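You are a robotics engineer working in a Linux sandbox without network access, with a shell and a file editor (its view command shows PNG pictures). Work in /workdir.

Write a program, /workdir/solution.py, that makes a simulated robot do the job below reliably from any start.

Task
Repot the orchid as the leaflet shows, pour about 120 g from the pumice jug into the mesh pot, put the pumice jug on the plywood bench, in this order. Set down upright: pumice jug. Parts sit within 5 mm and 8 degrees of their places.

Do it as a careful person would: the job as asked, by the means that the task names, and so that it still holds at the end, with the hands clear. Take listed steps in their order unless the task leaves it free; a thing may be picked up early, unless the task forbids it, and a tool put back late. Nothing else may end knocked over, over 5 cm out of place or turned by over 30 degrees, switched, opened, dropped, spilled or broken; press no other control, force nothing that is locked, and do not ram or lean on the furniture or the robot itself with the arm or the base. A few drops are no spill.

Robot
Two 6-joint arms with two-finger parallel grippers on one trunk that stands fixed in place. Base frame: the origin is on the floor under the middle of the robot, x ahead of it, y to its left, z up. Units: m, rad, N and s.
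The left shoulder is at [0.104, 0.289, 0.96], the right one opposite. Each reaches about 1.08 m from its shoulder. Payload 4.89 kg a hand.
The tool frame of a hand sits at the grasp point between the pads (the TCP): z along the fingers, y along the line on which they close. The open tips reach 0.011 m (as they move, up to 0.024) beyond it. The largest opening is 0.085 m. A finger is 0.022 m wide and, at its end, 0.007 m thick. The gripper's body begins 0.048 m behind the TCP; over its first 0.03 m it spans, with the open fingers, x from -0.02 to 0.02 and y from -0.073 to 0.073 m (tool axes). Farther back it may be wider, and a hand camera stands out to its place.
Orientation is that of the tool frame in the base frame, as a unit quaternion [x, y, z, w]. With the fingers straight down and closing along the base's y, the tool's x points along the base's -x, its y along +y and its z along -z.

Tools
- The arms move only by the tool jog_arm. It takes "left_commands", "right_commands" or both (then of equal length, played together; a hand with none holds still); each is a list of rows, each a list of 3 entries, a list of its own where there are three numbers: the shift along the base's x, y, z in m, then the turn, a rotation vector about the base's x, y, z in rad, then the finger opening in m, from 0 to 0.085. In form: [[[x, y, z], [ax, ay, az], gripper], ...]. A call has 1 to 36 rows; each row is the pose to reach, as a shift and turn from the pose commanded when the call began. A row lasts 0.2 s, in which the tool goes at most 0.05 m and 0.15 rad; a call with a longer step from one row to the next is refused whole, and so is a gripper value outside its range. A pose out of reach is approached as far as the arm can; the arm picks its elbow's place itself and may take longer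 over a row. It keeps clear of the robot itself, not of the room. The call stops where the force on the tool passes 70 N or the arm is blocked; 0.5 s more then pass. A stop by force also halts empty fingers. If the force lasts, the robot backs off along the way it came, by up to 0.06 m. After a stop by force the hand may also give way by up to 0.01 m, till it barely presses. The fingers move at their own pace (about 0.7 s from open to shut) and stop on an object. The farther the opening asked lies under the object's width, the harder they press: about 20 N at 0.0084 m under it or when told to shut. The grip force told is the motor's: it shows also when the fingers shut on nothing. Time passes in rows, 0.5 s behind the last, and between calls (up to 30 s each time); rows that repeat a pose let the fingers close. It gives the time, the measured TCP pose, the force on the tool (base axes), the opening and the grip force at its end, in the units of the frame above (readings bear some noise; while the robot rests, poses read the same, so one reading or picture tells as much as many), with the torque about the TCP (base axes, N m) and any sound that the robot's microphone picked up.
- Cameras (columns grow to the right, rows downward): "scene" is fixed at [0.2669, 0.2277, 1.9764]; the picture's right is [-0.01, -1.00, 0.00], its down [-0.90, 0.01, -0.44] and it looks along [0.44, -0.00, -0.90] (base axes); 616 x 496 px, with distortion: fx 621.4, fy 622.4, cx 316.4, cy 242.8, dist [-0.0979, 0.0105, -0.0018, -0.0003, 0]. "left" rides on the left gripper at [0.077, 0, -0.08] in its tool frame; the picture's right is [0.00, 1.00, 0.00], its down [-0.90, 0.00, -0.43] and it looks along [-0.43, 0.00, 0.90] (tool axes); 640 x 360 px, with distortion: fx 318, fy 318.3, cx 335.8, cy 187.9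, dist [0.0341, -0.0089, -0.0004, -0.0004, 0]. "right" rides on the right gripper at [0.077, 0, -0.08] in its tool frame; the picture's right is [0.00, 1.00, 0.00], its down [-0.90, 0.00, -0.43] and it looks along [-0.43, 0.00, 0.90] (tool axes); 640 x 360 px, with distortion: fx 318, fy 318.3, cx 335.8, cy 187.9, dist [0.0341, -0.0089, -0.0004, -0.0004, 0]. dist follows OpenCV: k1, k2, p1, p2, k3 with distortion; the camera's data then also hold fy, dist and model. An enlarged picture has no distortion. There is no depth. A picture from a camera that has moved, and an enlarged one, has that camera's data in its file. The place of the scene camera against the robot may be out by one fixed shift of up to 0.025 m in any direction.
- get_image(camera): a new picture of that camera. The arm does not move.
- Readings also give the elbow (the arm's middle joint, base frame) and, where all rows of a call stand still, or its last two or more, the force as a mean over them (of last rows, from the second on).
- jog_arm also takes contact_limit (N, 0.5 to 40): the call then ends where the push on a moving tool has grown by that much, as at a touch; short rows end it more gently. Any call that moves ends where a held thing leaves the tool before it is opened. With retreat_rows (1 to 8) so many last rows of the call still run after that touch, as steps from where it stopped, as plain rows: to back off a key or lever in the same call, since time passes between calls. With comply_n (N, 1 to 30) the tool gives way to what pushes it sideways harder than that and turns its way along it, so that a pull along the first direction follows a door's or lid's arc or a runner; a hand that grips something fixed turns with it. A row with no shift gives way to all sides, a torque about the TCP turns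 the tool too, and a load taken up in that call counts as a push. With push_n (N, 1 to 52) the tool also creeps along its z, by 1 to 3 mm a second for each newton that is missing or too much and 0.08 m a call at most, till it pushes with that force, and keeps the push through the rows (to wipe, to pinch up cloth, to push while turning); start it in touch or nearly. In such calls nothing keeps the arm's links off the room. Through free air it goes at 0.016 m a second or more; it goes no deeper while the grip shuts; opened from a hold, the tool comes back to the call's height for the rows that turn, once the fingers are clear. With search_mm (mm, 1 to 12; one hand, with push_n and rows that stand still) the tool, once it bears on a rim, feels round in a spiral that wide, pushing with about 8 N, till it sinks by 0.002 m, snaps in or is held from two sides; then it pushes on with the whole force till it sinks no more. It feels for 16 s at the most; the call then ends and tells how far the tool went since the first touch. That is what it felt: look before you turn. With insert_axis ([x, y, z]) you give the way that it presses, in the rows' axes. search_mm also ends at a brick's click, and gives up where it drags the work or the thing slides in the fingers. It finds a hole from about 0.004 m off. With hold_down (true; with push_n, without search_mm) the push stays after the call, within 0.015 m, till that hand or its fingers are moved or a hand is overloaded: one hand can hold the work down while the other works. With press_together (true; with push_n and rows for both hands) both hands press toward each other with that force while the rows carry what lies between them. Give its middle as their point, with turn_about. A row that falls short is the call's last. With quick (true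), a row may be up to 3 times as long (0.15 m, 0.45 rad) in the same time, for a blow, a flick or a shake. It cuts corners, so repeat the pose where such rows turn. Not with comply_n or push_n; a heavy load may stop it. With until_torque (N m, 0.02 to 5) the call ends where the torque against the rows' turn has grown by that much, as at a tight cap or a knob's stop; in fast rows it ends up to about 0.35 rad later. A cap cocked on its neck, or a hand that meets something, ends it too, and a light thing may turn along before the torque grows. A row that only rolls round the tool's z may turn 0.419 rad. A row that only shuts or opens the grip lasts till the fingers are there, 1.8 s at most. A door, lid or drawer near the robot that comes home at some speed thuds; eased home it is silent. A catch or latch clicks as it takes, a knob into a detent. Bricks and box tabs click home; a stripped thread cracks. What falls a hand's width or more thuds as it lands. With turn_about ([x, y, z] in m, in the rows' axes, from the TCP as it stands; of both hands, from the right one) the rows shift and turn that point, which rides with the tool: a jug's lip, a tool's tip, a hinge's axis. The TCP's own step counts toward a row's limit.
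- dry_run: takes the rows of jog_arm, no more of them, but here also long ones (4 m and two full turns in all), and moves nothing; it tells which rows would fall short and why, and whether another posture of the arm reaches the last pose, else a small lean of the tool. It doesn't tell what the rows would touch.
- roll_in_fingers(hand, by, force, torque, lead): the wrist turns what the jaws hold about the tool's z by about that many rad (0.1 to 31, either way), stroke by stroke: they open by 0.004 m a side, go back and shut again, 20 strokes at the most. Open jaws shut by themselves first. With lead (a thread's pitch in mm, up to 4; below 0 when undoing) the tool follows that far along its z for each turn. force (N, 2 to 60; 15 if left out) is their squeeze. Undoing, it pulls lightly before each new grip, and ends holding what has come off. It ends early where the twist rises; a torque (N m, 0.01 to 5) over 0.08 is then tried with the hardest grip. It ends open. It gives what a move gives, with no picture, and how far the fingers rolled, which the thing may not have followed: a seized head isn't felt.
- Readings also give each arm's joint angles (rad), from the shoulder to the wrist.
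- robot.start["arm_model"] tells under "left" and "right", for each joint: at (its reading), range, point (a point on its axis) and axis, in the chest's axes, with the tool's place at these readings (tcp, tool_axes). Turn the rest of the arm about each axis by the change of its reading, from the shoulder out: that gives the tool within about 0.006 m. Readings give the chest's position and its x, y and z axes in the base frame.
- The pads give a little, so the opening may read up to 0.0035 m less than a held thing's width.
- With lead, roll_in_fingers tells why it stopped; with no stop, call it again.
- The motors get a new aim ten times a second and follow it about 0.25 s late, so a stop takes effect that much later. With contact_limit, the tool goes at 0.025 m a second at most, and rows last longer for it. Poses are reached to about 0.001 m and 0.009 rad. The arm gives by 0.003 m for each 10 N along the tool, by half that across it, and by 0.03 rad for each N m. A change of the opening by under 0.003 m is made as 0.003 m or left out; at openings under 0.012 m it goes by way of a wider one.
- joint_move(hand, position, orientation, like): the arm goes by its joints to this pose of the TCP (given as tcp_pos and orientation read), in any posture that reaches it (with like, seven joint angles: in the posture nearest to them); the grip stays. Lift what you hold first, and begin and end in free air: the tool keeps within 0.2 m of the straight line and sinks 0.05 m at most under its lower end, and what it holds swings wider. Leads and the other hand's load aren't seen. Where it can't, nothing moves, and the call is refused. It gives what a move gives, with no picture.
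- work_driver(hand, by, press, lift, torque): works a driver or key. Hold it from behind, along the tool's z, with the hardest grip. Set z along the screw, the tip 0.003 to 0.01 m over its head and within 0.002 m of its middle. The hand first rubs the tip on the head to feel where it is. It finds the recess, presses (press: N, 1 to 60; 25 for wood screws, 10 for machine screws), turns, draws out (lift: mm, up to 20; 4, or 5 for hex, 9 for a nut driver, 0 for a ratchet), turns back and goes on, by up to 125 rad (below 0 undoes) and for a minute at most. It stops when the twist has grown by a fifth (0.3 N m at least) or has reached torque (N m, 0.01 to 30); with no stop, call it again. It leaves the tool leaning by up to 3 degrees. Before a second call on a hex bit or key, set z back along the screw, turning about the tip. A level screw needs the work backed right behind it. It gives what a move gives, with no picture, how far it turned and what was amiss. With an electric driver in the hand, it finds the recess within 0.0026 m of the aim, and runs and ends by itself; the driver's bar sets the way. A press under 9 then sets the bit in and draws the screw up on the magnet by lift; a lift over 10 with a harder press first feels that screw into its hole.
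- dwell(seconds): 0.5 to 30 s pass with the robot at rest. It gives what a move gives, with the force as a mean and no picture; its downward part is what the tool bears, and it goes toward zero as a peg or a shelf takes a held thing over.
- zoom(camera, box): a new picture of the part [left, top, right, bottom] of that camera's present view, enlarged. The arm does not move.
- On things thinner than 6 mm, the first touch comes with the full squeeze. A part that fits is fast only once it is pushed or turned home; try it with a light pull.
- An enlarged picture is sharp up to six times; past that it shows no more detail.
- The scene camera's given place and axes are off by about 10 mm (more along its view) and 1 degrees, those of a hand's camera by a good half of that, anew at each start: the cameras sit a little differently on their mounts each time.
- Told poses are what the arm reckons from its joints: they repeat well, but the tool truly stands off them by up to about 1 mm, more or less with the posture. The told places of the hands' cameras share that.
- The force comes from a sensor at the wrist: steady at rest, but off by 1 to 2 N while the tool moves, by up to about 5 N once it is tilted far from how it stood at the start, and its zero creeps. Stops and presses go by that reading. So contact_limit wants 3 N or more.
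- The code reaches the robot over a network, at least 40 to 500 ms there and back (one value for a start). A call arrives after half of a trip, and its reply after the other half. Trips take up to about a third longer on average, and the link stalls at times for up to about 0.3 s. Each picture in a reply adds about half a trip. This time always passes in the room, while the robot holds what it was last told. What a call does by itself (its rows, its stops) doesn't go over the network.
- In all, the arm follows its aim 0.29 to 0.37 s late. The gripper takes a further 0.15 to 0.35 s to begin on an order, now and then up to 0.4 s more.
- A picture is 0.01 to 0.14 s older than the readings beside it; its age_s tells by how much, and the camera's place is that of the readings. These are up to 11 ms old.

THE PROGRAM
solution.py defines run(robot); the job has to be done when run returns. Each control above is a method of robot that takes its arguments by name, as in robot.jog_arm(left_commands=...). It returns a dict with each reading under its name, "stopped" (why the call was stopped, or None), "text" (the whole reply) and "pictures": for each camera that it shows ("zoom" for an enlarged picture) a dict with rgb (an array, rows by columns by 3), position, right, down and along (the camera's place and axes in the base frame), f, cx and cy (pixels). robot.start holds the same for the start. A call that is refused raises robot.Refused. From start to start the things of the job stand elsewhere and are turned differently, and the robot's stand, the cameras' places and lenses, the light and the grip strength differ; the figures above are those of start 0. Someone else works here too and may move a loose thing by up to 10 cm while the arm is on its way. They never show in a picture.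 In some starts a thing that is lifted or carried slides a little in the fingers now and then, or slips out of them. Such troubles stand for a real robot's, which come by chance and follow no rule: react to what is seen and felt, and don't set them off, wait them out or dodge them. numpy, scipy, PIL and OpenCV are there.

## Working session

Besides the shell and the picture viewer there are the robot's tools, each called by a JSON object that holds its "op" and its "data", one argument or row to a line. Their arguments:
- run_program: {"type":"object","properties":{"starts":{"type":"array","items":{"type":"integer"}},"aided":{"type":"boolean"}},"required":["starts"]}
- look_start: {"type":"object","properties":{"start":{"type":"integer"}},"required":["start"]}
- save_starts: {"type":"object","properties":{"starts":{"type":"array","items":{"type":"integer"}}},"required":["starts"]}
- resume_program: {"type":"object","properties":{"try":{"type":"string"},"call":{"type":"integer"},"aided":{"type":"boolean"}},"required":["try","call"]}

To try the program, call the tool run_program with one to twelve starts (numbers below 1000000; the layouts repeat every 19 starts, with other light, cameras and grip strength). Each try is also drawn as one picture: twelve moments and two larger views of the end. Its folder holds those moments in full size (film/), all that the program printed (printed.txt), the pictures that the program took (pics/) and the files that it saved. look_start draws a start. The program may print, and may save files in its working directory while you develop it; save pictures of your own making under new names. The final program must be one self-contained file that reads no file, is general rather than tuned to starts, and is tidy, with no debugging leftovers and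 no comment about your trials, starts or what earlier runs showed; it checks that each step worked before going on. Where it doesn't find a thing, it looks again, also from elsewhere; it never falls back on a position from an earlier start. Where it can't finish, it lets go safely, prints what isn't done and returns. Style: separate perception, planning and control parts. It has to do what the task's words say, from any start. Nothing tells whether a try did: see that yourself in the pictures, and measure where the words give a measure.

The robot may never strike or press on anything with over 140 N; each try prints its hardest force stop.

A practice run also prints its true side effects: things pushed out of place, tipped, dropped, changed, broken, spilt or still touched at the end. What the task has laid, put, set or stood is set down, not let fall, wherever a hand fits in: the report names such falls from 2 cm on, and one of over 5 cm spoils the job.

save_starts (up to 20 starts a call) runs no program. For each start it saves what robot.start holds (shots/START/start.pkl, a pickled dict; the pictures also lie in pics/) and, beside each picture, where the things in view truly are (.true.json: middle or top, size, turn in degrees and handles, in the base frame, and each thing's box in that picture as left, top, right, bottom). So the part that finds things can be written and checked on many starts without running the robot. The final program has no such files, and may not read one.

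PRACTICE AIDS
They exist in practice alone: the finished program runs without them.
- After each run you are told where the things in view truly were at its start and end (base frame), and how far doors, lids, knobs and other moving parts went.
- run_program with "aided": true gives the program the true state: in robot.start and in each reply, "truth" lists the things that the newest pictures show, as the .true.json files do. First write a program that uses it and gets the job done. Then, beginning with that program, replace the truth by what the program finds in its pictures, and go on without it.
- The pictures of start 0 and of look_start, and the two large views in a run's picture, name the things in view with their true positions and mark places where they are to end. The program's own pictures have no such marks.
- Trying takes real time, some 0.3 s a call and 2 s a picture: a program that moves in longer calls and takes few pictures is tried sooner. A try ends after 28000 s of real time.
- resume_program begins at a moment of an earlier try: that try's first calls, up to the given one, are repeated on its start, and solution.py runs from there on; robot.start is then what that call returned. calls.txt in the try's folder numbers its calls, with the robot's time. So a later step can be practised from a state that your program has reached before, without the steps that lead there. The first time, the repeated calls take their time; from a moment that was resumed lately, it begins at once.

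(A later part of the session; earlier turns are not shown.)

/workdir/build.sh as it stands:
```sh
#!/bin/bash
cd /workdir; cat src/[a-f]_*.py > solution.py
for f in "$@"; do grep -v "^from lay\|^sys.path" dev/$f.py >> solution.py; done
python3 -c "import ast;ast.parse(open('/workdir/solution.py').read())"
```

```bash
cd /workdir; cat src/f_job.py
```

```text
# ======================================================================================
# The job
# ======================================================================================

# The right hand keeps out of the way, with its camera looking across the bench.
WATCHING = at([0.6, -0.42, 1.2], 90) @ turn(Y, -40) @ DOWN
# Once it comes near, to measure that camera by the cover pot, and the left hand makes room.
NEAR_THE_COVER = at([-0.1, -0.2, 0.34], 65) @ turn(Y, -20) @ DOWN
STANDING_ASIDE = at([0.7, 0.44, 1.2], -30) @ DOWN
# The jug is held up here, well over the bench, for that camera to look down into it.
SHOWING = at([0.7, -0.12, 1.04], 155)
OVER_THE_JUG = at(spot(SHOWING) + 0.39 * Z, 60) @ DOWN
# Until the bench has been seen, everything under this level and beyond this side counts as solid.
UNSEEN = np.array([0.3, 0.53, 1.02])
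# The middle of the space in front of the arm that is searched, at the usual height of a bench.
SEARCHED = np.array([0.75, 0.2, 0.74])
OVERVIEW = [at((x, y, z), yaw) @ turn(Y, pitch) @ DOWN for x, y, z, yaw, pitch in (
    (0.5, 0.2, 1.2, 0, 0), (0.7, 0.2, 1.15, 60, -20), (0.7, -0.05, 1.2, 90, 20),
    (0.75, 0.35, 1.2, -60, 0), (0.8, 0.45, 1.2, -90, 20), (0.8, 0.15, 1.15, -90, -20))]
# From out here the camera looks down along the leaflet, and sees the room in front of it.
FAR_OUT = [at((0.93, 0.22, 1.11), 150) @ turn(Y, 25) @ DOWN, at((1.03, 0.22, 1.09), 150) @ turn(Y, 45) @ DOWN]
# Views for measuring the camera's mount: what to look at, heading, slant and spin.
CALIBRATION = ((RISER, 70, 35, 0), (RISER, 0, 10, 0), (RISER, -70, 35, 0), (RISER, -20, 30, -110),
               (COVER, 0, 45, 0), (COVER, 0, 20, 70))
# Views for measuring a thing: distance, and the heading and slant of each.
SIDES = {COVER: (0.28, (0, 20)), RISER: (0.26, (0, 12)), MESH: (0.24, (0, 20)), CONE: (0.24, (0, 15)),
         ORCHID: (0.34, (45, 35), (-30, 35)), CANE: (0.28, (45, 40), (-30, 40)),
         GAUGE: (0.2, (30, 40), (-35, 40)), TAG: (0.2, (30, 40), (-35, 40)), JUG: (0.28, (0, 20))}
# Places tried in turn where a thing does not go in, along and across the camera's view.
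NUDGES = 0.0018 * np.array([(0, 0), (1, 0), (-1, 0), (0, 1), (0, -1), (2, 0), (-2, 0),
                            (1, 1), (1, -1), (-1, -1), (-1, 1), (3, 0), (-3, 0)])


class Bench:
    """Keeps track of where things are, and takes the hand's camera round to find out."""

    def __init__(self, arm):
        self.arm, self.places = arm, {}
        self.edges, self.clutter = UNSEEN, np.zeros((1, 3))

    def space(self, *without):
        clouds = [apply(pose, part.surface) for part, pose in self.places.items() if part not in without]
        return Space(self.arm.kinematics, self.edges, clouds + [self.clutter])

    def seat(self, part):
        host, place = SEATS[part]
        return self.places[host] @ place

    def in_pot(self, part):
        return part != COVER and norm((spot(self.places[part]) - spot(self.places[COVER]))[:2]) < COVER_RIM

    def seated(self, part):
        """Whether a part sits in its place; round parts may face any way, and the tag is turned by its slot."""
        error = inv(self.seat(part)) @ self.places[part]
        turned_right = part.period <= 15 or part == TAG or abs(wrap(yaw_of(error), part.period)) < 5
        return turned_right and norm(spot(error)) < 0.0045 and tilt_of(error) < 6

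    def reach(self, poses):
        """Takes the empty hand to the first of the poses to which there is a way, and opens it."""
        space = self.space()
        for pose in poses:
            way = space.route(self.arm.aim, pose, max(self.arm.opening, 0.01))
            if way is not None:
                self.arm.travel([*way[::2], pose])
                if self.arm.opening < 0.085:
                    self.arm.grip(0.085)
                return
        raise Failed("the hand has no way to go")

    def overview(self, poses=OVERVIEW):
        views = []
        for pose in poses:
            self.reach([pose])
            views.append(self.arm.picture())
        return views

    def view(self, part, distance, heading, slant, spin=0, used=()):
        points = apply(self.places[part], part.surface)
        blockers = self.space(part, COVER, MESH, HOLDER, OLD_POT, RISER, CONE)
        self.reach(viewpoints(self.space(), blockers, self.arm.lens, (points.min(0) + points.max(0)) / 2,
                              distance, heading, slant, spin, used))
        return self.arm.picture(points)

    def note(self, part, pose):
        """Keeps a measured pose. The cover pot is round, and the tag's two faces look alike."""
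        if part == COVER:
            pose = at(spot(pose))
        if part == TAG and pose[:3, 0] @ self.places.get(TAG, DOWN)[:3, 0] < 0:
            pose = pose @ turn(Z, 180)
        self.places[part] = pose
        if part == ORCHID and not self.in_pot(part):
            self.places[OLD_POT] = at([*spot(pose)[:2], self.level()])

    def level(self):
        return self.places[COVER][2, 3] if COVER in self.places else SEARCHED[2]

    def search(self, part, views, ruled_out=()):
        """Notes the likeliest place of a thing on the bench that no other thing takes up."""
        middle, radius = (spot(self.places[CANE]), 0.13) if part == TAG and not self.in_pot(CANE) else (SEARCHED, 0.45)
        places = around(np.r_[middle[:2], self.level() + part.foot], radius)
        others = [spot(pose) for other, pose in self.places.items() if other not in (part, HOLDER, OLD_POT)]
        for other in [*others, *ruled_out]:
            places = places[norm((places - other)[:, :2], axis=1) > 0.035]
        self.note(part, find(LOOKS[part], part.period, views, places)[0])

    def survey(self):
        """Finds the bench and everything on it, and measures how the camera sits on the hand."""
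        camera, views = self.arm.camera, self.overview()
        balance(camera, views)
        for parts in ((COVER,), (RISER, MESH)):
            for part in parts:
                self.search(part, views)
            self.places = calibrate(camera, list(product(self.places, views)), self.places)
        for part in (ORCHID, JUG, CONE, CANE, TAG):
            self.search(part, views)
        cane, tag = spot(self.places[CANE]), spot(self.places[TAG])
        self.places[GAUGE] = at((cane + tag) / 2)
        self.places[HOLDER] = at((cane + tag) / 2 - GAUGE.foot * Z, bearing(cane - tag) + 90)
        further = self.overview(FAR_OUT)
        self.edges, self.clutter = survey_bench(views, self.level(), self.places)
        sightings = [(part, self.view(part, 0.26, *side)) for part, *side in CALIBRATION]
        cover = calibrate(camera, sightings + list(product((COVER, RISER), views)), self.places)[COVER]
        shift = at(spot(cover) - spot(self.places[COVER]))
        self.places = {part: shift @ pose for part, pose in self.places.items()}
        self.edges, self.clutter = survey_bench(views + further, self.level(), self.places)

    def measure(self, part, aside=0):
        """Measures a thing from close by; False if it is not about where it was thought to be."""
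        distance, *sides = SIDES[part]
        views = []
        for heading, slant in sides:
            views.append(self.view(part, distance, heading + aside, slant, used=[spot(view.pose) for view in views]))
        guess = self.places[part]
        looks, radius = (bare(part), 0.012) if self.in_pot(part) else (LOOKS[part], 0.024)
        pose, support = find(looks, part.period, views, around(spot(guess), radius))
        if support < looks.enough + 0.1:
            pose, support = max([(pose, support)] + [fit(bare(part), views, start, plays(0.005, 0.008, 5, 5))
                                                     for start in (pose, guess)], key=lambda pair: pair[1])
        if support < looks.enough:
            return False
        self.note(part, pose)
        if self.in_pot(part) and part not in (RISER, MESH):
            pose, support = fit(bare(MESH), views, self.places[MESH], plays(0.002, 0.001, yaw=2))
            if support > 0.5:
                self.note(MESH, pose)
        return True

    def look(self, part):
        """Measures a thing, from elsewhere if need be, and searches the bench if it is gone."""
        if self.measure(part) or self.measure(part, aside=-40):
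            return
        belief, ruled_out = self.places[part], []
        for _ in range(2):
            self.search(part, self.overview(), ruled_out)
            if self.measure(part):
                return
            ruled_out.append(spot(self.places[part]))
        self.places[part] = belief
        raise Failed(f"the {part.name} is not to be found")

    def still_there(self, part):
        guess = self.places[part]
        pose, support = fit(bare(part), [self.arm.picture(apply(guess, part.surface))], guess,
                            plays(0.0015, 0.0005, yaw=1.5))
        return support > 0.45 and norm(spot(pose) - spot(guess)) < 0.004


class Hand:
    """Takes things and puts them in their places."""

    def __init__(self, arm, bench):
        self.arm, self.bench = arm, bench
        self.plan = None            # the transfer under way while the hand holds a thing

    def choose(self, part, goals):
        """The cheapest transfer that the hand can get to and carry out, with the way to it."""
        space, whole = self.bench.space(part), self.bench.space()
        for plan in islice(plan_transfers(space, part, self.bench.places[part], goals), 20):
            if space.route(plan.lift[-1], plan.entry[0], part.held[1], load_points(part, plan.held),
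                           spot(plan.held)) is not None:
                way = whole.route(self.arm.aim, plan.approach[0], part.opening)
                if way is not None:
                    return plan, way
        return None

    def get_ready(self, part, offers):
        """Takes the open hand up to a thing, for the first set of goals on offer that it can go to."""
        unmoved = False
        for _ in range(3):
            choice = next(filter(None, (self.choose(part, goals) for goals in offers())), None)
            if choice is None:
                raise Failed(f"there is no way to move the {part.name}")
            plan, way = choice
            self.arm.opening = part.opening
            self.arm.travel([*way[::2], way[-1]])
            if unmoved or self.bench.still_there(part):
                return plan
            before = spot(self.bench.places[part])
            self.bench.look(part)
            unmoved = norm(spot(self.bench.places[part]) - before) < 0.004
        raise Failed(f"the {part.name} does not stay where it is")

    def take(self, part, offers):
        plan = self.get_ready(part, offers)
        if not self.arm.feel(plan.approach):
            self.arm.follow(plan.approach[:1], 0.01)
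            raise Failed(f"the fingers met something on their way to the {part.name}")
        self.plan = plan
        self.arm.grip(part.squeeze)
        if not (self.arm.holds(part) and self.arm.follow(plan.lift, 0.01) and self.arm.holds(part)):
            raise Failed(f"the {part.name} is not in the hand")

    def carry(self, tool):
        """Takes the hand with the held thing to a pose."""
        arm, part, held = self.arm, self.plan.part, self.plan.held
        way = self.bench.space(part).route(arm.aim, tool, arm.width() + 0.002,
                                           load_points(part, held), spot(held))
        if way is None:
            raise Failed(f"there is no way to carry the {part.name}")
        arm.travel([*way[::2], way[-1]])
        if not arm.holds(part):
            raise Failed(f"the {part.name} is no longer in the hand")

    def check_grip(self):
        """Looks at the held thing, and allows for it if it has slid."""
        arm, part, held = self.arm, self.plan.part, self.plan.held
        if np.isfinite(part.slack):
            seen, support = held_pose(part, arm.picture(apply(arm.pose() @ held, part.surface)), arm.pose(), held)
            if support > 0.5 and norm(spot(seen) - spot(held)) > part.slack:
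                self.plan = self.plan.regripped(seen)

    def lower(self):
        """Lowers the held thing until it rests in its place, feeling for the opening if it is blocked."""
        arm, entry = self.arm, self.plan.entry
        seat, path = entry[-1], entry[:-1]
        across = toward(bearing(seat[:3, 1]))
        for nudge in NUDGES * (2 if np.isfinite(self.plan.part.slack) else 1):
            shift = at(nudge @ [np.cross(across, Z), across])
            free = arm.feel(shift @ [*path, at(0.005 * Z) @ seat]) and arm.feel([shift @ at(-0.008 * Z) @ seat], 0.001)
            height = arm.pose()[2, 3] - seat[2, 3]
            if not arm.holds(self.plan.part):
                break
            if not free and height < self.plan.part.early:
                return
            clear = entry[0] if free else at(0.006 * Z) @ inv(shift) @ arm.pose()
            arm.follow([shift @ clear], 0.01)
            path = [clear, *(pose for pose in entry[:-1] if pose[2, 3] < clear[2, 3] - 0.003)]
        arm.follow(entry[:1], 0.01)
        raise Failed(f"the {self.plan.part.name} does not go into its place")

    def put(self):
        self.carry(self.plan.entry[0])
        self.check_grip()
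        self.lower()
        plan, self.plan = self.plan, None
        shift = at(spot(self.arm.pose()) - spot(plan.entry[-1]))
        self.bench.places[plan.part] = plan.goal
        self.arm.grip(plan.part.release)
        self.arm.follow(shift @ plan.retreat, 0.01)

    def free(self):
        """After a mishap: puts back what is still held, or sets it down on the spot, and lets go."""
        if self.plan is None:
            return
        arm, plan = self.arm, self.plan
        if arm.holds(plan.part):
            try:
                self.plan = plan.undone()
                return self.put()
            except Failed:
                pose = arm.aim @ plan.held
                upright = at(spot(pose), yaw_of(pose)) @ inv(plan.held)
                arm.feel([upright, at(-0.3 * Z) @ upright])
        self.plan = None
        arm.grip(plan.part.opening)
        arm.feel([at(spot(plan.approach[0]) - spot(plan.approach[-1])) @ arm.aim])

    def install(self, part):
        """Moves a part until it is seen to sit in its place."""
        bench = self.bench
        for _ in range(4):
            bench.look(part)
            if bench.seated(part):
                return
            near = norm(spot(bench.seat(part)) - spot(bench.places[part])) < 0.012
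            handled = replace(part, lift=0.004, entry=0.004) if near else (
                replace(part, lift=part.entry) if bench.in_pot(part) else part)

            def offers():
                yield [(bench.seat(part), 0)]
                yield from detours(bench.space(part), part, bench.places[part], bench.seat(part))

            self.take(handled, offers)
            self.put()
        raise Failed(f"the {part.name} does not sit in its place")


class Pouring:
    """Pours in rounds, and reads in between how far the level in the jug has sunk."""

    def __init__(self, hand, watcher):
        self.hand, self.watcher, self.arm, self.bench = hand, watcher, hand.arm, hand.bench
        self.taken, self.firm = None, False     # the transfer as the jug was taken, and whether that grip holds
        self.levels, self.stirred = [], True    # the levels read, and whether the last one is out of date

    @property
    def held(self):
        return self.hand.plan.held

    def poured(self):
        return GRAMS_A_METRE * (self.levels[0] - self.levels[-1]) if self.levels else 0.0

    def align_watcher(self):
        """Measures how the other hand's camera sits, from a near and a far view of the cover pot."""
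        cover, sightings = self.bench.places[COVER], []
        self.bench.reach([STANDING_ASIDE])
        for pose in (cover @ NEAR_THE_COVER, WATCHING):
            self.watcher.follow([pose])
            sightings.append((COVER, self.watcher.picture(apply(cover, COVER.surface))))
        calibrate(self.watcher.camera, sightings, {COVER: cover}, doubt=0.0005)

    def take_jug(self):
        """Takes the jug by its handle; if that is out of reach, the jug is first moved by its rim."""
        bench, hand = self.bench, self.hand
        bench.look(JUG)
        jug = pouring_jug(bench.space(JUG), bench.places[MESH])
        if taking_cost(bench.space(JUG), jug, bench.places[JUG]) > min(grasp.cost for grasp in jug.grasps) + 1:
            hand.take(JUG, lambda: [jug_stations(bench.space(JUG), jug, bench.places[COVER])])
            hand.put()
            bench.look(JUG)
        hand.take(jug, lambda: [[(bench.places[JUG], 0)]])
        self.taken, self.firm = hand.plan, True

    def watch_jug(self):
        """Looks at the held jug from the side, allows for any slide, and judges the grip."""
        tool = self.arm.pose()
        seen, support = hanging_pose(self.watcher.picture(apply(tool @ self.held, JUG.surface)), tool, self.held)
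        slide = norm(apply(seen, HANDLE_CORNER) - apply(self.taken.held, HANDLE_CORNER))
        if support < 0.25 or slide > 0.025 or not self.arm.holds(self.taken.part):
            raise Failed("the jug is not seen in the hand")
        self.hand.plan, self.firm = levelled(self.bench.space(JUG), self.taken, seen), slide < 0.01

    def move_jug(self, poses, angle=4.8):
        self.arm.travel(np.array(poses) @ inv(self.held), angle)

    def read_level(self):
        """Looks into the jug with the other hand's camera; pumice that has been tipped is first shaken level."""
        self.hand.carry(SHOWING @ inv(self.held))
        if self.levels:
            self.move_jug([swayed(SHOWING, angle) for angle in (30, 60, 60, 30, 0, -33, -33, 0)], 8)
        self.watch_jug()
        views, jugs = [], []
        try:
            self.watcher.travel([OVER_THE_JUG @ inv(self.watcher.lens)])
            for angle in (-8, 8, 0):
                self.move_jug([swayed(SHOWING, angle)])
                jugs.append(self.arm.pose() @ self.held)
                views.append(self.watcher.picture(apply(SHOWING, circle(0.06, JUG_HEIGHT, 12))))
        finally:
            self.watcher.travel([WATCHING])
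        self.levels.append(pumice_level(views, jugs))
        self.stirred = False

    def tip(self, tilts):
        """Rocks the jug over the pot once at each tilt, so that the grains trickle; it stops if the grip gives."""
        pot, space = self.bench.places[MESH], self.bench.space(JUG)
        roll = pouring_roll(space, pot, inv(self.taken.held))[1]
        way = [tipped(pot, tilt, roll) for tilt in (45, 55, 65, 78)]
        self.hand.carry(way[0] @ inv(self.held))
        try:
            self.move_jug(way[:3])
            for tilt in tilts:
                self.watch_jug()
                rocking = [tipped(pot, tilt, roll + rock) for rock in ROCKING]
                self.firm &= np.isfinite(space.strain(np.array(rocking) @ inv(self.held)))
                if not self.firm:
                    break
                if not self.stirred:
                    self.stirred = True
                    self.move_jug([way[3], rocking[0]])
                self.move_jug(rocking, 8.3)
        finally:
            self.move_jug(way[3 if self.stirred else 2::-1])

    def pour(self):
        for _ in range(20):
            if self.hand.plan is None:
                self.take_jug()
            if self.stirred:
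                self.read_level()
            missing = GRAMS_TO_POUR - self.poured()
            if missing < 5:
                return
            if self.firm:
                self.tip(pouring_tilts(self.levels[-1], missing))
            if not self.firm:
                self.hand.put()
        raise Failed(f"only about {self.poured():.0f} g came out of the jug")

    def put_jug_down(self):
        if self.hand.plan is not None:
            self.hand.put()
        self.bench.look(JUG)


class Job:
    def __init__(self, robot):
        self.arm, self.watcher = Arm(robot, "left"), Arm(robot, "right")
        self.bench = Bench(self.arm)
        self.hand = Hand(self.arm, self.bench)
        self.pouring = Pouring(self.hand, self.watcher)

    def run(self):
        """Does the steps in order, each again after a mishap, and gives those that are not done."""
        steps = [("finding the things", self.bench.survey), ("getting a second view", self.pouring.align_watcher)]
        steps += [(f"placing the {part.name}", partial(self.hand.install, part)) for part in SEATS]
        steps += [("pouring the pumice", self.pouring.pour), ("setting the jug down", self.pouring.put_jug_down)]
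        self.watcher.follow([WATCHING])
        self.arm.follow(OVERVIEW[:1])
        mishaps = 0
        while steps and mishaps < 4:
            name, step = steps[0]
            try:
                step()
                steps, mishaps = steps[1:], 0
            except Failed as failure:
                print(f"While {name}: {failure}.")
                mishaps += 1
                self.hand.free()
        with suppress(Failed):
            self.bench.reach(OVERVIEW)
        return [name for name, _ in steps]


def run(robot):
    job = Job(robot)
    undone = job.run()
    print("Not done: " + ", ".join(undone) if undone else f"Done; about {job.pouring.poured():.0f} g were poured.")
```

```bash
cd /workdir; cat dev/trace.py; cat dev/x_pour.py
```

```text
import pickle as _pk, time as _tm, traceback as _tb
np.set_printoptions(precision=1,suppress=True,linewidth=200)
_S={'n':0,'job':None}
def log(*a):
    j=_S['job']
    with open('log.txt','a') as f: print(f"{j.arm.reading['time']:5.0f}" if j else '',*a,file=f)
def _pack(views):
    return [dict(png=cv2.imencode('.png',np.uint8(np.round(np.exp(v.light)-8)))[1],told=v.told,focal=v.focal,centre=v.centre,lens=v.lens,fingers=v.fingers) for v in views]
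def _save(kind,name,views,**more):
    _S['n']+=1; j=_S['job']
    _pk.dump(dict(kind=kind,name=name,views=_pack(views),places={p.name:P for p,P in j.bench.places.items()},tool=j.arm.pose(),width=j.arm.width(),mount=j.arm.camera.mount,wood=j.arm.camera.wood,edges=j.bench.edges,**more),open(f"d{_S['n']:03d}_{kind}_{name.replace(' ','')}.pkl",'wb'))
def _fmt(P): return f"[{P[0,3]*1000:.1f} {P[1,3]*1000:.1f} {P[2,3]*1000:.1f}] yaw {yaw_of(P):.1f} tilt {tilt_of(P):.1f}"
def _hook(owner,name,after):
    old=owner[name] if isinstance(owner,dict) else getattr(owner,name)
    def new(*a,**k):
        r=old(*a,**k); after(r,*a,**k); return r
    owner.__setitem__(name,new) if isinstance(owner,dict) else setattr(owner,name,new)
_G=globals(); _V=[]; _F=[]
_hook(Job,'__init__',lambda r,j,rb:_S.update(job=j))
_hook(Arm,'picture',lambda r,*a:_V.append(r))
_hook(_G,'fit',lambda r,*a:_F.append(r))
_hook(_G,'find',lambda r,*a:(_F.clear(),_F.append(r)))
def _flush(kind,name,**m): _save(kind,name,_V,**m); _V.clear()
_hook(Bench,'overview',lambda r,b,*a:_flush('further' if a else 'survey','all'))
_hook(Bench,'search',lambda r,b,p,*a:log('search',p.name,_fmt(b.places[p]),f'su {_F[0][1]:.2f}'))
def _sv(r,b):
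    _flush('calib','all',clutter=b.clutter); m=b.arm.camera.mount; log('mount',spot(m)*1000,np.degrees(rotvec(np.eye(4),m))*10,'edges',b.edges*1000,'cover',_fmt(b.places[COVER]))
_hook(Bench,'survey',_sv)
def _ms(r,b,p,**k):
    e=inv(b.seat(p))@b.places[p] if p in SEATS and b.in_pot(p) else None
    log('look' if r else 'MISSED',p.name,_fmt(b.places[p]),'su',*[f'{s:.2f}' for _,s in _F[:4]],*(('SEAT',spot(e)*1000,round(wrap(yaw_of(e),p.period),1),b.seated(p)) if e is not None else ())); _flush('look',p.name)
_hook(Bench,'measure',_ms)
def _st(r,b,p):
    if not r or _F[-1][1]<0.55: log('near' if r else 'NOT THERE',p.name,_fmt(_F[-1][0]),f'{_F[-1][1]:.2f}')
    _flush('near',p.name)
_hook(Bench,'still_there',_st)
def _hp(r,p,v,tool,held):
    log('  held',p.name,tool[:3,:3]@(spot(r[0])-spot(held))*1000,f'ang {np.degrees(norm(rotvec(r[0],held))):.1f} su {r[1]:.2f}'); _flush('carried',p.name,held=held)
_hook(_G,'held_pose',_hp)
_hook(Hand,'take',lambda r,h,p,o:log('  took',p.name,'w',h.arm.width(),'F',h.arm.reading['left_finger_force'],'tool',_fmt(h.arm.pose())))
_feel=Arm.feel; _N=[]
_hook(Arm,'feel',lambda r,a,*x:_N.append(r))
_lw=Hand.lower
def _lower(h):
    _N.clear()
    try: _lw(h)
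    finally: log('  lowered',h.plan.part.name,'feels',len(_N),(spot(h.arm.pose())-spot(h.plan.entry[-1]))*1000,f'tilt {tilt_of(h.arm.pose()@h.plan.held):.0f}')
Hand.lower=_lower
def _al(r,p):
    m=p.watcher.camera.mount; log('align',spot(m)*1000,np.degrees(rotvec(np.eye(4),m))*10,*[f'{s:.2f}' for _,s in _F[-6:]]); _flush('align','cover')
_hook(Pouring,'align_watcher',_al)
_L=[None]
def _wj(r,p):
    sl=(apply(p.held,HANDLE_CORNER)-apply(p.taken.held,HANDLE_CORNER))*1000; sw=np.degrees(rotvec(p.taken.held,p.held))[1]; P=p.arm.pose()@p.held; t=_T.get('pumice jug')
    now=np.r_[sl,sw]
    if _L[0] is None or abs(now-_L[0]).max()>3.5 or _F[-1][1]<0.4 or not p.firm:
        log('   jug slid',sl[::2],'swing',round(sw,1),f'su {_F[-1][1]:.2f} tilt {tilt_of(P):.1f}','' if p.firm else 'LOOSE',*(('err',(apply(P,np.array([0.019,0,0.0625]))-t['centre'])*1000,round(tilt_of(P)-t['tilt'],1)) if t else ()))
    _L[0]=now; _flush('side','jug',held=p.held,true=t)
_hook(Pouring,'watch_jug',_wj)
_hook(Pouring,'tip',lambda r,p,t:log('TIP',len(t),np.array(t)[[0,-1]]))
_hook(Pouring,'read_level',lambda r,p:log('POURED',round(p.poured(),1),'level',round(_S['level']*1000,1)))
_pl=pumice_level
def pumice_level(views,jugs):
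    _save('level','jug',views,jugs=jugs); _V.clear(); r=_pl(views,jugs); _S['level']=r; return r
_fh=Hand.free
def _free(j):
    import sys; log('MISHAP',sys.exc_info()[1],'| w',j.arm.width(),_fmt(j.arm.pose()),j.arm.reading['stopped']); _fh(j)
Hand.free=_free

_T={}
_NAMES={RISER:'pot riser',MESH:'mesh pot',CONE:'air cone',ORCHID:'potbound orchid',CANE:'green cane',GAUGE:'water level gauge',TAG:'yellow name tag',JUG:'pumice jug',COVER:'glazed cover pot'}
def _true(part):
    t=_T.get(_NAMES[part])
    if t is None: return None
    c=np.array(t['centre']); c[2]=t['foot_top_z'][0]; y=t['yaw']
    if part==JUG: c=c-0.019*toward(y)
    if part==ORCHID: c=c+0.0043*toward(y)-0.004*Z
    if part in (MESH,COVER): y+=90
    if part==TAG: y-=90
    return at(c,y)
class _Spy:
    def __init__(s,r): s._r=r
    def __getattr__(s,n):
        f=getattr(s._r,n)
        if n not in ('zoom','get_image'): return f
        def g(**k):
            r=f(**k); _T.update({t['name']:t for t in r.get('truth') or []}); return r
        return g
def _tl(r,b,p,**k):
    P=_true(p)
    if P is not None:
        M=b.places[p]; m=apply(M,0.1*Z)-0.1*Z if p==CANE else spot(M)
        log('    TRUE',p.name,'meas-true',(m-spot(P))*1000,round(wrap(yaw_of(M)-yaw_of(P),p.period),1),'tilt',_T[_NAMES[p]]['tilt'])
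_hook(Bench,'measure',_tl)
_run=run
def run(robot):
    _T.update({t['name']:t for t in robot.start.get('truth') or []})
    _run(_Spy(robot))

def _setup(robot):
    _T.update({t['name']:t for t in robot.start.get('truth') or []})
    robot=_Spy(robot); job=Job(robot); b=job.bench; arm=job.arm
    job.watcher.follow([WATCHING]); arm.follow(OVERVIEW[:1]); robot.get_image(camera='scene'); robot.get_image(camera='left')
    b.places={p:_true(p) for p in _NAMES if _true(p) is not None}
    g=spot(b.places[GAUGE]); C=np.array([round(g[0]+0.145,2),round(g[1]-0.14-0.001,2)+0.001,0.74])
    b.places[COVER]=at(C); b.places[HOLDER]=at(C+[-0.145,0.14,0])
    b.edges=np.array([C[0]-0.265,C[1]+0.374,0.74]); b.clutter=np.vstack([block(C+[-0.2,-0.7,0],C+[0.1,-0.385,0.125],0.01),apply(b.places[MESH],MESH.surface)])
    m=spot(b.places[MESH]); cand=[np.array([x,C[1]+y,0.74]) for x in (0.62,0.66,0.7,0.74) for y in (-0.25,-0.2,-0.15,-0.1,0) if x>C[0]-0.2]
    b.places[MESH]=at(max(cand,key=lambda c:min(norm(c-m),norm(c-C),0.2)+0.1*c[1])+0.08*Z); log('pot',spot(b.places[MESH])*1000)
    def look(part):
        robot.get_image(camera='scene'); robot.get_image(camera='left'); b.places[part]=_true(part)
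    b.look=look; b.still_there=lambda p:True
    sp=b.space; b.space=lambda *w:sp(MESH,*w)
    job.hand.check_grip=lambda:None
    return robot,job,b,arm


def run(robot):
    robot,job,b,arm=_setup(robot); p=job.pouring
    p.align_watcher()
    try: p.pour()
    except Failed as f: job.hand.free(); return print(f)
    p.put_jug_down()
    print('levels',np.array(p.levels)*1000,round(p.poured()))
```

```bash
cd /workdir; ./build.sh trace; wc -l solution.py; cat dev/logs.py
```

```text
1701 solution.py
import sys,glob,re
for f in sorted(glob.glob(f'/workdir/runs/{sys.argv[1]}*/log.txt')):
    print('==',f.split('/')[-2])
    for l in open(f):
        m=re.search(r'err \[([^\]]*)\](?: yaw (-?\d+))? tilt (\d+)',l)
        if m:
            e=max(abs(float(x)) for x in m.group(1).split()); 
            if e<3.5 and abs(int(m.group(2) or 0))<5 and int(m.group(3))<4: continue
        print(l.rstrip()[:170])
```

{"op": "run_program", "data": {
  "starts": [207,176,179,154,153,170]
}}

```text
start 207: the program ran to its end; ended at 804 s after 258 calls; force stops 0; side effects: none; picture: runs/053_start207/film.png
truly, at the start (base frame, m): pot riser middle [0.572, 0.082, 0.75], turned -126.0 degrees; mesh pot middle [0.885, -0.053, 0.793], turned 168.0 degrees; air cone middle [0.747, -0.11, 0.764], turned 18.0 degrees; potbound orchid middle [0.703, 0.374, 0.869], turned -112.0 degrees; green cane middle [0.588, 0.349, 0.846], turned -90.0 degrees; water level gauge middle [0.585, 0.301, 0.791], turned -90.0 degrees; yellow name tag middle [0.586, 0.251, 0.791], turned -90.0 degrees; pumice jug middle [0.565, -0.144, 0.803], turned 31.0 degrees; plywood bench top [0.81, -0.179, 0.74], turned -90.0 degrees; green riser middle [0.6, -0.306, 0.807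], turned -90.0 degrees; red riser middle [0.6, -0.254, 0.784], turned -90.0 degrees; blue riser middle [0.6, -0.358, 0.799], turned -90.0 degrees; outgrown clear pot middle [0.701, 0.37, 0.776], turned -112.0 degrees; yellow riser middle [0.6, -0.41, 0.792], turned -90.0 degrees; yellow mist nozzle middle [0.73, -0.244, 0.755], turned -90.0 degrees; glazed cover pot middle [0.73, 0.161, 0.798], turned -90.0 degrees
truly, at the end (base frame, m): mesh pot middle [0.731, 0.155, 0.821], turned -89.0 degrees; air cone middle [0.73, 0.156, 0.796], turned 22.0 degrees; potbound orchid middle [0.631, 0.187, 0.764], turned 152.0 degrees; green cane middle [0.588, 0.349, 0.846], turned -90.0 degrees; water level gauge middle [0.585, 0.301, 0.791], turned -90.0 degrees; pumice jug middle [0.565, -0.144, 0.803], turned 31.0 degrees; plywood bench top [0.81, -0.179, 0.74], turned -90.0 degrees; blue riser middle [0.6, -0.358, 0.799], turned -90.0 degrees; yellow riser middle [0.6, -0.41, 0.792], turned -90.0 degrees; green riser middle [0.6, -0.306, 0.807], turned -90.0 degrees; pressure gauge middle [0.6, -0.462, 0.771], turned -90.0 degrees; red riser middle [0.6, -0.254, 0.784], turned -90.0 degrees
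While placing the orchid: the arm did not get through (stopped in row 15 (left hand): the held thing left the tool; the commanded pose is now the measured one).
While placing the orchid: the orchid is not to be found.
While placing the orchid: the orchid is not to be found.
While placing the orchid: the orchid is not to be found.
Not done: placing the orchid, placing the cane, placing the gauge, placing the name tag, pouring the pumice, setting the jug down

start 176: the program ran to its end; ended at 630 s after 212 calls; force stops 0; side effects: none; picture: runs/053_start176/film.png
truly, at the start (base frame, m): pot riser middle [0.55, -0.034, 0.75], turned 100.0 degrees; mesh pot middle [0.784, -0.007, 0.793], turned -177.0 degrees; air cone middle [0.647, 0.148, 0.764], turned -56.0 degrees; potbound orchid middle [0.736, 0.34, 0.869], turned -72.0 degrees; green cane middle [0.638, 0.349, 0.846], turned -90.0 degrees; water level gauge middle [0.635, 0.301, 0.791], turned -90.0 degrees; yellow name tag middle [0.636, 0.251, 0.791], turned -90.0 degrees; pumice jug middle [0.735, -0.147, 0.803], turned 6.0 degrees; plywood bench top [0.86, -0.179, 0.74], turned -90.0 degrees; green riser middle [0.65, -0.306, 0.807], turned -90.0 degrees; red riser middle [0.65, -0.254, 0.784], turned -90.0 degrees; blue riser middle [0.65, -0.358, 0.799], turned -90.0 degrees; yellow riser middle [0.65, -0.41, 0.792], turned -90.0 degrees
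truly, at the end (base frame, m): mesh pot middle [0.781, 0.158, 0.821], turned -91.0 degrees; potbound orchid middle [0.78, 0.165, 0.902], turned -93.0 degrees; green cane middle [0.826, 0.156, 0.932], turned -113.0 degrees; water level gauge middle [0.635, 0.301, 0.791], turned -90.0 degrees; yellow name tag middle [0.636, 0.251, 0.791], turned -90.0 degrees; pumice jug middle [0.735, -0.147, 0.803], turned 6.0 degrees; plywood bench top [0.86, -0.179, 0.74], turned -90.0 degrees; blue riser middle [0.65, -0.358, 0.799], turned -90.0 degrees; yellow riser middle [0.65, -0.41, 0.792], turned -90.0 degrees; green riser middle [0.65, -0.306, 0.807], turned -90.0 degrees; pressure gauge middle [0.65, -0.462, 0.771], turned -90.0 degrees; red riser middle [0.65, -0.254, 0.784], turned -90.0 degrees
While placing the riser: the riser is not in the hand.
While placing the gauge: there is no way to move the gauge.
While placing the gauge: there is no way to move the gauge.
While placing the gauge: there is no way to move the gauge.
While placing the gauge: there is no way to move the gauge.
Not done: placing the gauge, placing the name tag, pouring the pumice, setting the jug down

start 179: the program ran to its end; ended at 964 s after 309 calls; force stops 0; side effects: none; picture: runs/053_start179/film.png
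truly, at the start (base frame, m): pot riser middle [0.501, 0.01, 0.75], turned -35.0 degrees; mesh pot middle [0.708, -0.065, 0.793], turned 175.0 degrees; air cone middle [0.483, 0.226, 0.764], turned -15.0 degrees; potbound orchid middle [0.763, 0.454, 0.869], turned -80.0 degrees; green cane middle [0.538, 0.399, 0.846], turned -90.0 degrees; water level gauge middle [0.535, 0.351, 0.791], turned -90.0 degrees; yellow name tag middle [0.536, 0.301, 0.791], turned -90.0 degrees; pumice jug middle [0.694, 0.069, 0.803], turned -1.0 degrees; plywood bench top [0.76, -0.129, 0.74], turned -90.0 degrees; green riser middle [0.55, -0.256, 0.807], turned -90.0 degrees; red riser middle [0.55, -0.204, 0.784], turned -90.0 degrees; glazed cover pot middle [0.68, 0.211, 0.798], turned -90.0 degrees; blue riser middle [0.55, -0.308, 0.799], turned -90.0 degrees; outgrown clear pot middle [0.764, 0.45, 0.776], turned -80.0 degrees
truly, at the end (base frame, m): mesh pot middle [0.679, 0.211, 0.821], turned -89.0 degrees; potbound orchid middle [0.68, 0.215, 0.902], turned -89.0 degrees; green cane middle [0.725, 0.213, 0.932], turned -89.0 degrees; water level gauge middle [0.659, 0.171, 0.877], turned -89.0 degrees; yellow name tag middle [0.656, 0.252, 0.887], turned -151.0 degrees; pumice jug middle [0.498, -0.096, 0.803], turned 129.0 degrees; plywood bench top [0.76, -0.129, 0.74], turned -90.0 degrees; blue riser middle [0.55, -0.308, 0.799], turned -90.0 degrees; green riser middle [0.55, -0.256, 0.807], turned -90.0 degrees; glazed cover pot middle [0.68, 0.212, 0.798], turned -90.0 degrees
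Done; about 118 g were poured.

start 154: the program ran to its end; ended at 1004 s after 326 calls; force stops 0; side effects: none; picture: runs/053_start154/film.png
truly, at the start (base frame, m): pot riser middle [0.613, 0.027, 0.75], turned -88.0 degrees; mesh pot middle [0.849, -0.107, 0.793], turned -166.0 degrees; air cone middle [0.916, 0.288, 0.764], turned 63.0 degrees; potbound orchid middle [0.735, 0.388, 0.869], turned -103.0 degrees; green cane middle [0.638, 0.349, 0.846], turned -90.0 degrees; water level gauge middle [0.635, 0.301, 0.791], turned -90.0 degrees; yellow name tag middle [0.636, 0.251, 0.791], turned -90.0 degrees; pumice jug middle [0.636, -0.101, 0.803], turned 180.0 degrees; plywood bench top [0.86, -0.179, 0.74], turned -90.0 degrees; red riser middle [0.65, -0.254, 0.784], turned -90.0 degrees; green riser middle [0.65, -0.306, 0.807], turned -90.0 degrees
truly, at the end (base frame, m): pot riser middle [0.782, 0.159, 0.758], turned -90.0 degrees; mesh pot middle [0.781, 0.161, 0.821], turned -90.0 degrees; potbound orchid middle [0.784, 0.166, 0.902], turned -91.0 degrees; green cane middle [0.827, 0.161, 0.932], turned -90.0 degrees; water level gauge middle [0.76, 0.121, 0.877], turned -92.0 degrees; yellow name tag middle [0.759, 0.203, 0.887], turned -152.0 degrees; pumice jug middle [0.587, -0.154, 0.803], turned 161.0 degrees; plywood bench top [0.86, -0.179, 0.74], turned -90.0 degrees; blue riser middle [0.65, -0.358, 0.799], turned -90.0 degrees; yellow riser middle [0.65, -0.41, 0.792], turned -90.0 degrees; green riser middle [0.65, -0.306, 0.807], turned -90.0 degrees; pressure gauge middle [0.65, -0.462, 0.771], turned -90.0 degrees; red riser middle [0.65, -0.254, 0.784], turned -90.0 degrees
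Done; about 130 g were poured.

start 153: the program ran to its end; ended at 1038 s after 362 calls; force stops 0; side effects: none; picture: runs/053_start153/film.png
truly, at the start (base frame, m): pot riser middle [0.619, 0.126, 0.75], turned -97.0 degrees; mesh pot middle [0.782, 0.061, 0.793], turned 93.0 degrees; air cone middle [0.621, 0.257, 0.764], turned -49.0 degrees; potbound orchid middle [0.742, 0.499, 0.869], turned -90.0 degrees; green cane middle [0.638, 0.448, 0.846], turned -90.0 degrees; water level gauge middle [0.635, 0.401, 0.791], turned -90.0 degrees; yellow name tag middle [0.636, 0.351, 0.791], turned -90.0 degrees; pumice jug middle [0.62, -0.018, 0.803], turned -82.0 degrees; plywood bench top [0.86, -0.079, 0.74], turned -90.0 degrees
truly, at the end (base frame, m): mesh pot middle [0.782, 0.257, 0.821], turned -93.0 degrees; potbound orchid middle [0.784, 0.261, 0.902], turned -92.0 degrees; green cane middle [0.829, 0.253, 0.932], turned -111.0 degrees; water level gauge middle [0.759, 0.217, 0.877], turned -94.0 degrees; yellow name tag middle [0.763, 0.299, 0.887], turned -155.0 degrees; pumice jug middle [0.607, -0.051, 0.803], turned 159.0 degrees; plywood bench top [0.86, -0.079, 0.74], turned -90.0 degrees; yellow riser middle [0.65, -0.31, 0.792], turned -90.0 degrees; pressure gauge middle [0.65, -0.362, 0.771], turned -90.0 degrees; blue riser middle [0.65, -0.258, 0.799], turned -90.0 degrees; green riser middle [0.65, -0.206, 0.807], turned -90.0 degrees
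Done; about 127 g were poured.

start 170: the program ran to its end; ended at 929 s after 293 calls; force stops 0; side effects: none; picture: runs/053_start170/film.png
truly, at the start (base frame, m): pot riser middle [0.719, 0.075, 0.75], turned -176.0 degrees; mesh pot middle [0.958, -0.054, 0.793], turned -156.0 degrees; air cone middle [0.659, 0.375, 0.764], turned -28.0 degrees; potbound orchid middle [0.83, 0.377, 0.869], turned -71.0 degrees; green cane middle [0.738, 0.349, 0.846], turned -90.0 degrees; water level gauge middle [0.735, 0.301, 0.791], turned -90.0 degrees; yellow name tag middle [0.736, 0.251, 0.791], turned -90.0 degrees; pumice jug middle [0.779, -0.056, 0.803], turned 88.0 degrees; plywood bench top [0.96, -0.179, 0.74], turned -90.0 degrees; green riser middle [0.75, -0.306, 0.807], turned -90.0 degrees; red riser middle [0.75, -0.254, 0.784], turned -90.0 degrees; blue riser middle [0.75, -0.358, 0.799], turned -90.0 degrees
truly, at the end (base frame, m): mesh pot middle [0.88, 0.162, 0.821], turned -89.0 degrees; potbound orchid middle [0.884, 0.166, 0.902], turned -93.0 degrees; green cane middle [0.927, 0.161, 0.932], turned -91.0 degrees; water level gauge middle [0.859, 0.121, 0.877], turned -91.0 degrees; yellow name tag middle [0.857, 0.205, 0.887], turned -151.0 degrees; pumice jug middle [0.683, -0.154, 0.803], turned 158.0 degrees; plywood bench top [0.96, -0.179, 0.74], turned -90.0 degrees; blue riser middle [0.75, -0.358, 0.799], turned -90.0 degrees; yellow riser middle [0.75, -0.41, 0.792], turned -90.0 degrees; green riser middle [0.75, -0.306, 0.807], turned -90.0 degrees; pressure gauge middle [0.75, -0.462, 0.771], turned -90.0 degrees
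While pouring the pumice: the arm did not get through (stopped in row 8 (left hand): the held thing left the tool; the commanded pose is now the measured one).
Done; about 119 g were poured.
```

```bash
cd /workdir; for s in 207 176; do echo == $s; cut -c1-190 runs/053_start$s/log.txt; done
```

```text
== 207
   38 search cover pot [725.7 161.2 739.0] yaw 0.0 tilt 0.0 su 0.19
   38 search riser [570.8 81.9 725.1] yaw 54.0 tilt 0.0 su 0.37
   38 search mesh pot [886.5 -57.3 725.8] yaw -101.7 tilt 0.0 su 0.48
   38 search orchid [703.3 377.3 735.1] yaw -111.7 tilt 1.9 su 0.41
   38 search pumice jug [546.3 -156.7 732.5] yaw 31.4 tilt 0.0 su 0.45
   38 search air cone [746.6 -112.4 730.3] yaw 6.0 tilt 0.0 su 0.81
   38 search cane [583.2 352.9 737.4] yaw 10.0 tilt 2.1 su 0.86
   38 search name tag [582.5 251.6 737.5] yaw -178.6 tilt 1.2 su 0.81
  124 mount [ 8.  -1.2 -9.5] [-7.2 -1.   4.9] edges [468.  532.  739.4] cover [729.5 161.6 739.4] yaw 0.0 tilt 0.0
  139 align [ 1.4  1.  -2.2] [-1.7  0.5 -0.5] 0.80 0.86 0.81 0.84 0.80 0.84
  151 look riser [572.2 83.0 738.4] yaw 54.5 tilt 0.0 su 0.84
  163   took riser w 0.0027 F 36.2 tool [550.7 85.0 802.4] yaw 174.4 tilt 170.1
  167   held riser [-0.1  0.1  1.3] ang 0.5 su 0.86
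  177   lowered riser feels 2 [ 1.9 -2.9  1.5] tilt 1
  187 look riser [730.6 158.8 747.4] yaw 29.7 tilt 0.0 su 0.84 SEAT [-2.8 -1.1  0. ] -0.3 True
  194 look mesh pot [884.8 -52.5 738.9] yaw -102.3 tilt 0.0 su 0.86
  212   took mesh pot w 0.0027 F 36.5 tool [823.0 -55.9 884.7] yaw 92.6 tilt 171.2
  221   held mesh pot [-0.8  0.4 -6.3] ang 1.2 su 0.82
  230   lowered mesh pot feels 2 [ 0.4 -0.9  1.1] tilt 0
  238 look mesh pot [730.1 161.4 767.3] yaw 1.5 tilt 0.0 su 0.84 SEAT [ 0.6 -0.2 -0.1] 1.5 True
  243 look air cone [747.0 -109.1 739.1] yaw 14.0 tilt 0.0 su 0.96
  260   took air cone w 0.022 F 35.9 tool [746.5 -108.6 818.8] yaw -61.4 tilt 179.8
  265   held air cone [-0.3  0.9 -1.7] ang 0.9 su 0.77
  273   lowered air cone feels 2 [-0.5  0.6 -0.3] tilt 0
  288 look air cone [730.6 161.4 772.1] yaw 5.9 tilt 0.0 su 0.96 0.77 SEAT [-0.3 -0.   0.8] 7.2 True
  302 MISSED orchid [703.4 376.5 742.5] yaw -111.7 tilt 1.9 su 0.40 0.42 0.45
  314 MISSED orchid [703.4 376.5 742.5] yaw -111.7 tilt 1.9 su 0.29 0.34 0.41
  352 search orchid [718.2 416.1 742.1] yaw -117.9 tilt 0.6 su 0.44
  372 look orchid [720.3 416.7 740.5] yaw -117.8 tilt 0.0 su 0.76
  393   took orchid w 0.0251 F 33.8 tool [713.0 403.2 1025.8] yaw 62.3 tilt 179.9
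  399 MISHAP the arm did not get through (stopped in row 15 (left hand): the held thing left the tool; the commanded pose is now the measured one) | w 0.0125 [731.6 145.8 1081.9] yaw 90.6 ti
  422 MISSED orchid [720.3 416.7 740.5] yaw -117.8 tilt 0.0 su 0.23 0.26 0.18
  432 MISSED orchid [720.3 416.7 740.5] yaw -117.8 tilt 0.0 su 0.33 0.31 0.26
  466 search orchid [815.2 186.1 743.5] yaw 30.0 tilt 1.7 su 0.23
  484 MISSED orchid [815.2 186.1 743.5] yaw 30.0 tilt 1.7 su 0.32 0.30 0.32
  518 search orchid [329.7 163.4 743.4] yaw 159.9 tilt 0.5 su 0.10
  538 MISSED orchid [329.7 163.4 743.4] yaw 159.9 tilt 0.5 su 0.31 0.29 0.24
  538 MISHAP the orchid is not to be found | w 0.0851 [266.3 168.9 1099.1] yaw 170.2 tilt 179.7 None
  550 MISSED orchid [720.3 416.7 740.5] yaw -117.8 tilt 0.0 su 0.22 0.22 0.20
  559 MISSED orchid [720.3 416.7 740.5] yaw -117.8 tilt 0.0 su 0.29 0.25 0.23
  594 search orchid [318.2 193.7 743.4] yaw 179.9 tilt 0.1 su 0.10
  615 MISSED orchid [318.2 193.7 743.4] yaw 179.9 tilt 0.1 su 0.29 0.32 0.27
  649 search orchid [312.0 554.0 743.4] yaw 0.0 tilt 0.0 su 0.00
  668 MISSED orchid [312.0 554.0 743.4] yaw 0.0 tilt 0.0 su 0.09 0.09 0.08
  668 MISHAP the orchid is not to be found | w 0.0851 [319.5 415.7 1064.3] yaw -174.3 tilt 137.5 None
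  680 MISSED orchid [720.3 416.7 740.5] yaw -117.8 tilt 0.0 su 0.24 0.31 0.24
  690 MISSED orchid [720.3 416.7 740.5] yaw -117.8 tilt 0.0 su 0.28 0.30 0.25
  724 search orchid [318.1 194.0 743.4] yaw 180.0 tilt 0.2 su 0.10
  745 MISSED orchid [318.1 194.0 743.4] yaw 180.0 tilt 0.2 su 0.37 0.33 0.25
  779 search orchid [306.0 554.0 743.4] yaw 0.0 tilt 0.0 su 0.00
  799 MISSED orchid [306.0 554.0 743.4] yaw 0.0 tilt 0.0 su 0.17 0.19 0.10
  799 MISHAP the orchid is not to be found | w 0.0851 [313.6 415.5 1064.4] yaw -174.9 tilt 137.8 None
== 176
   38 search cover pot [778.8 160.4 738.5] yaw 0.0 tilt 0.0 su 0.55
   38 search riser [548.7 -35.8 723.9] yaw 40.2 tilt 0.0 su 0.35
   38 search mesh pot [784.2 -10.8 724.4] yaw -85.6 tilt 0.0 su 0.36
   38 search orchid [735.3 339.0 732.7] yaw -71.8 tilt 0.5 su 0.39
   38 search pumice jug [715.4 -154.4 729.1] yaw 4.9 tilt 0.0 su 0.29
   38 search air cone [645.1 148.1 728.5] yaw 14.0 tilt 0.0 su 0.71
   38 search cane [633.3 352.4 734.4] yaw 2.0 tilt 2.0 su 0.57
   38 search name tag [632.3 253.2 735.0] yaw -176.7 tilt 1.4 su 0.58
  125 mount [-2.5  2.3  3.7] [1.8 3.3 0. ] edges [516. 532. 739.] cover [779.6 161.4 739.0] yaw 0.0 tilt 0.0
  140 align [ 1.6 -0.1 -8.4] [ 2.7 -0.2  1.2] 0.78 0.74 0.79 0.78 0.76 0.75
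  152 look riser [550.5 -33.8 737.2] yaw 40.3 tilt 0.0 su 0.85
  166 MISHAP the riser is not in the hand | w 0.0 [530.6 -27.0 800.6] yaw 160.2 tilt 169.9 stopped in row 8 (left hand): the held thing left the tool; the commanded pose is now the measured 
  176 look riser [553.6 -34.8 738.0] yaw 40.2 tilt 0.0 su 0.85
  190   took riser w 0.0027 F 28.7 tool [533.9 -27.8 801.8] yaw 160.2 tilt 169.9
  194   held riser [-0.2  0.5  1.8] ang 0.2 su 0.87
  204   lowered riser feels 2 [ 0.2  0.  -1. ] tilt 0
  214 look riser [779.7 162.9 746.7] yaw 29.7 tilt 0.0 su 0.86 SEAT [ 1.6 -0.1 -0.3] -0.3 True
  218 look mesh pot [784.2 -7.0 738.1] yaw -87.1 tilt 0.0 su 0.80
  233   took mesh pot w 0.0051 F 31.7 tool [732.4 -40.4 884.1] yaw 122.8 tilt 171.1
  240   held mesh pot [0.6 0.4 2.1] ang 2.3 su 0.66
  248   lowered mesh pot feels 2 [ 0.6 -0.3  1.1] tilt 0
  258 look mesh pot [780.0 162.0 766.9] yaw -3.4 tilt 0.0 su 0.73 SEAT [ 0.3  0.6 -0.1] -3.4 True
  262 look air cone [647.2 148.8 739.5] yaw 10.1 tilt 0.0 su 0.95
  278   took air cone w 0.0225 F 30.9 tool [646.5 149.4 820.0] yaw -140.1 tilt 179.8
  285   held air cone [-0.8  0.8 -2.7] ang 0.8 su 0.85
  293   lowered air cone feels 2 [-0.4  0.1  0.8] tilt 0
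  309 look air cone [780.5 161.9 772.0] yaw 8.3 tilt 0.0 su 1.00 0.85 SEAT [0.3 0.4 0.6] -1.3 True
  322 look orchid [737.3 336.6 739.7] yaw -72.0 tilt 0.4 su 0.58 0.61 0.61
  327 near orchid [737.8 337.3 739.6] yaw -72.1 tilt 0.4 0.46
  338   took orchid w 0.0267 F 32.3 tool [740.4 321.7 1024.2] yaw 108.0 tilt 179.5
  341   held orchid [ 1.4  6.3 -4.5] ang 2.9 su 0.69
  349   lowered orchid feels 2 [-0.6 -0.1  1.7] tilt 0
  371 look orchid [784.0 162.4 772.3] yaw -98.7 tilt 0.5 su 0.65 0.67 0.63 0.43 SEAT [-0.5  4.   1. ] -5.3 False
  388   took orchid w 0.0267 F 31.6 tool [780.6 146.8 975.6] yaw 81.4 tilt 179.9
  391   held orchid [-4.1  5.9 -9. ] ang 2.2 su 0.63
  430   lowered orchid feels 12 [-0.4 -6.1 -4.8] tilt 0
  452 look orchid [783.6 155.5 771.8] yaw -94.6 tilt 0.6 su 0.65 0.41 SEAT [6.3 4.  0.4] -1.2 False
  469   took orchid w 0.0267 F 31.8 tool [782.1 138.2 975.0] yaw 85.5 tilt 179.3
  471   held orchid [-3.7 -3.6 -4.9] ang 1.9 su 0.64
  476   lowered orchid feels 2 [-0.5 -0.5  0.6] tilt 0
  498 look orchid [780.8 160.2 772.9] yaw -94.0 tilt 0.3 su 0.63 0.63 0.64 0.43 SEAT [1.8 0.9 1.6] -0.6 True
  512 look cane [634.4 351.5 745.4] yaw 4.0 tilt 2.2 su 0.96
  528   took cane w 0.0069 F 33.3 tool [640.2 346.9 989.0] yaw -176.0 tilt 177.9
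  551   lowered cane feels 6 [ 0.3 -1.9 -0.2] tilt 0
  576 look cane [827.2 159.4 831.5] yaw 14.0 tilt 1.9 su 0.77 0.85 0.77 0.56 SEAT [-0.4  1.4 -0.1] 0.6 True
  588 look gauge [636.1 302.0 745.7] yaw 10.0 tilt 0.9 su 0.80
  588 MISHAP there is no way to move the gauge | w 0.0852 [603.8 321.4 885.5] yaw 144.8 tilt 165.4 None
  600 look gauge [635.2 301.3 745.5] yaw 0.0 tilt 0.1 su 0.93
  600 MISHAP there is no way to move the gauge | w 0.0852 [606.3 321.3 886.5] yaw 145.1 tilt 165.5 None
  612 look gauge [634.9 301.1 746.1] yaw 0.0 tilt 0.3 su 0.95
  612 MISHAP there is no way to move the gauge | w 0.0852 [606.8 320.5 886.5] yaw 144.8 tilt 165.4 None
  624 look gauge [635.1 301.4 746.2] yaw 0.0 tilt 0.0 su 0.91
  624 MISHAP there is no way to move the gauge | w 0.0852 [606.4 320.5 886.9] yaw 144.6 tilt 165.5 None
```

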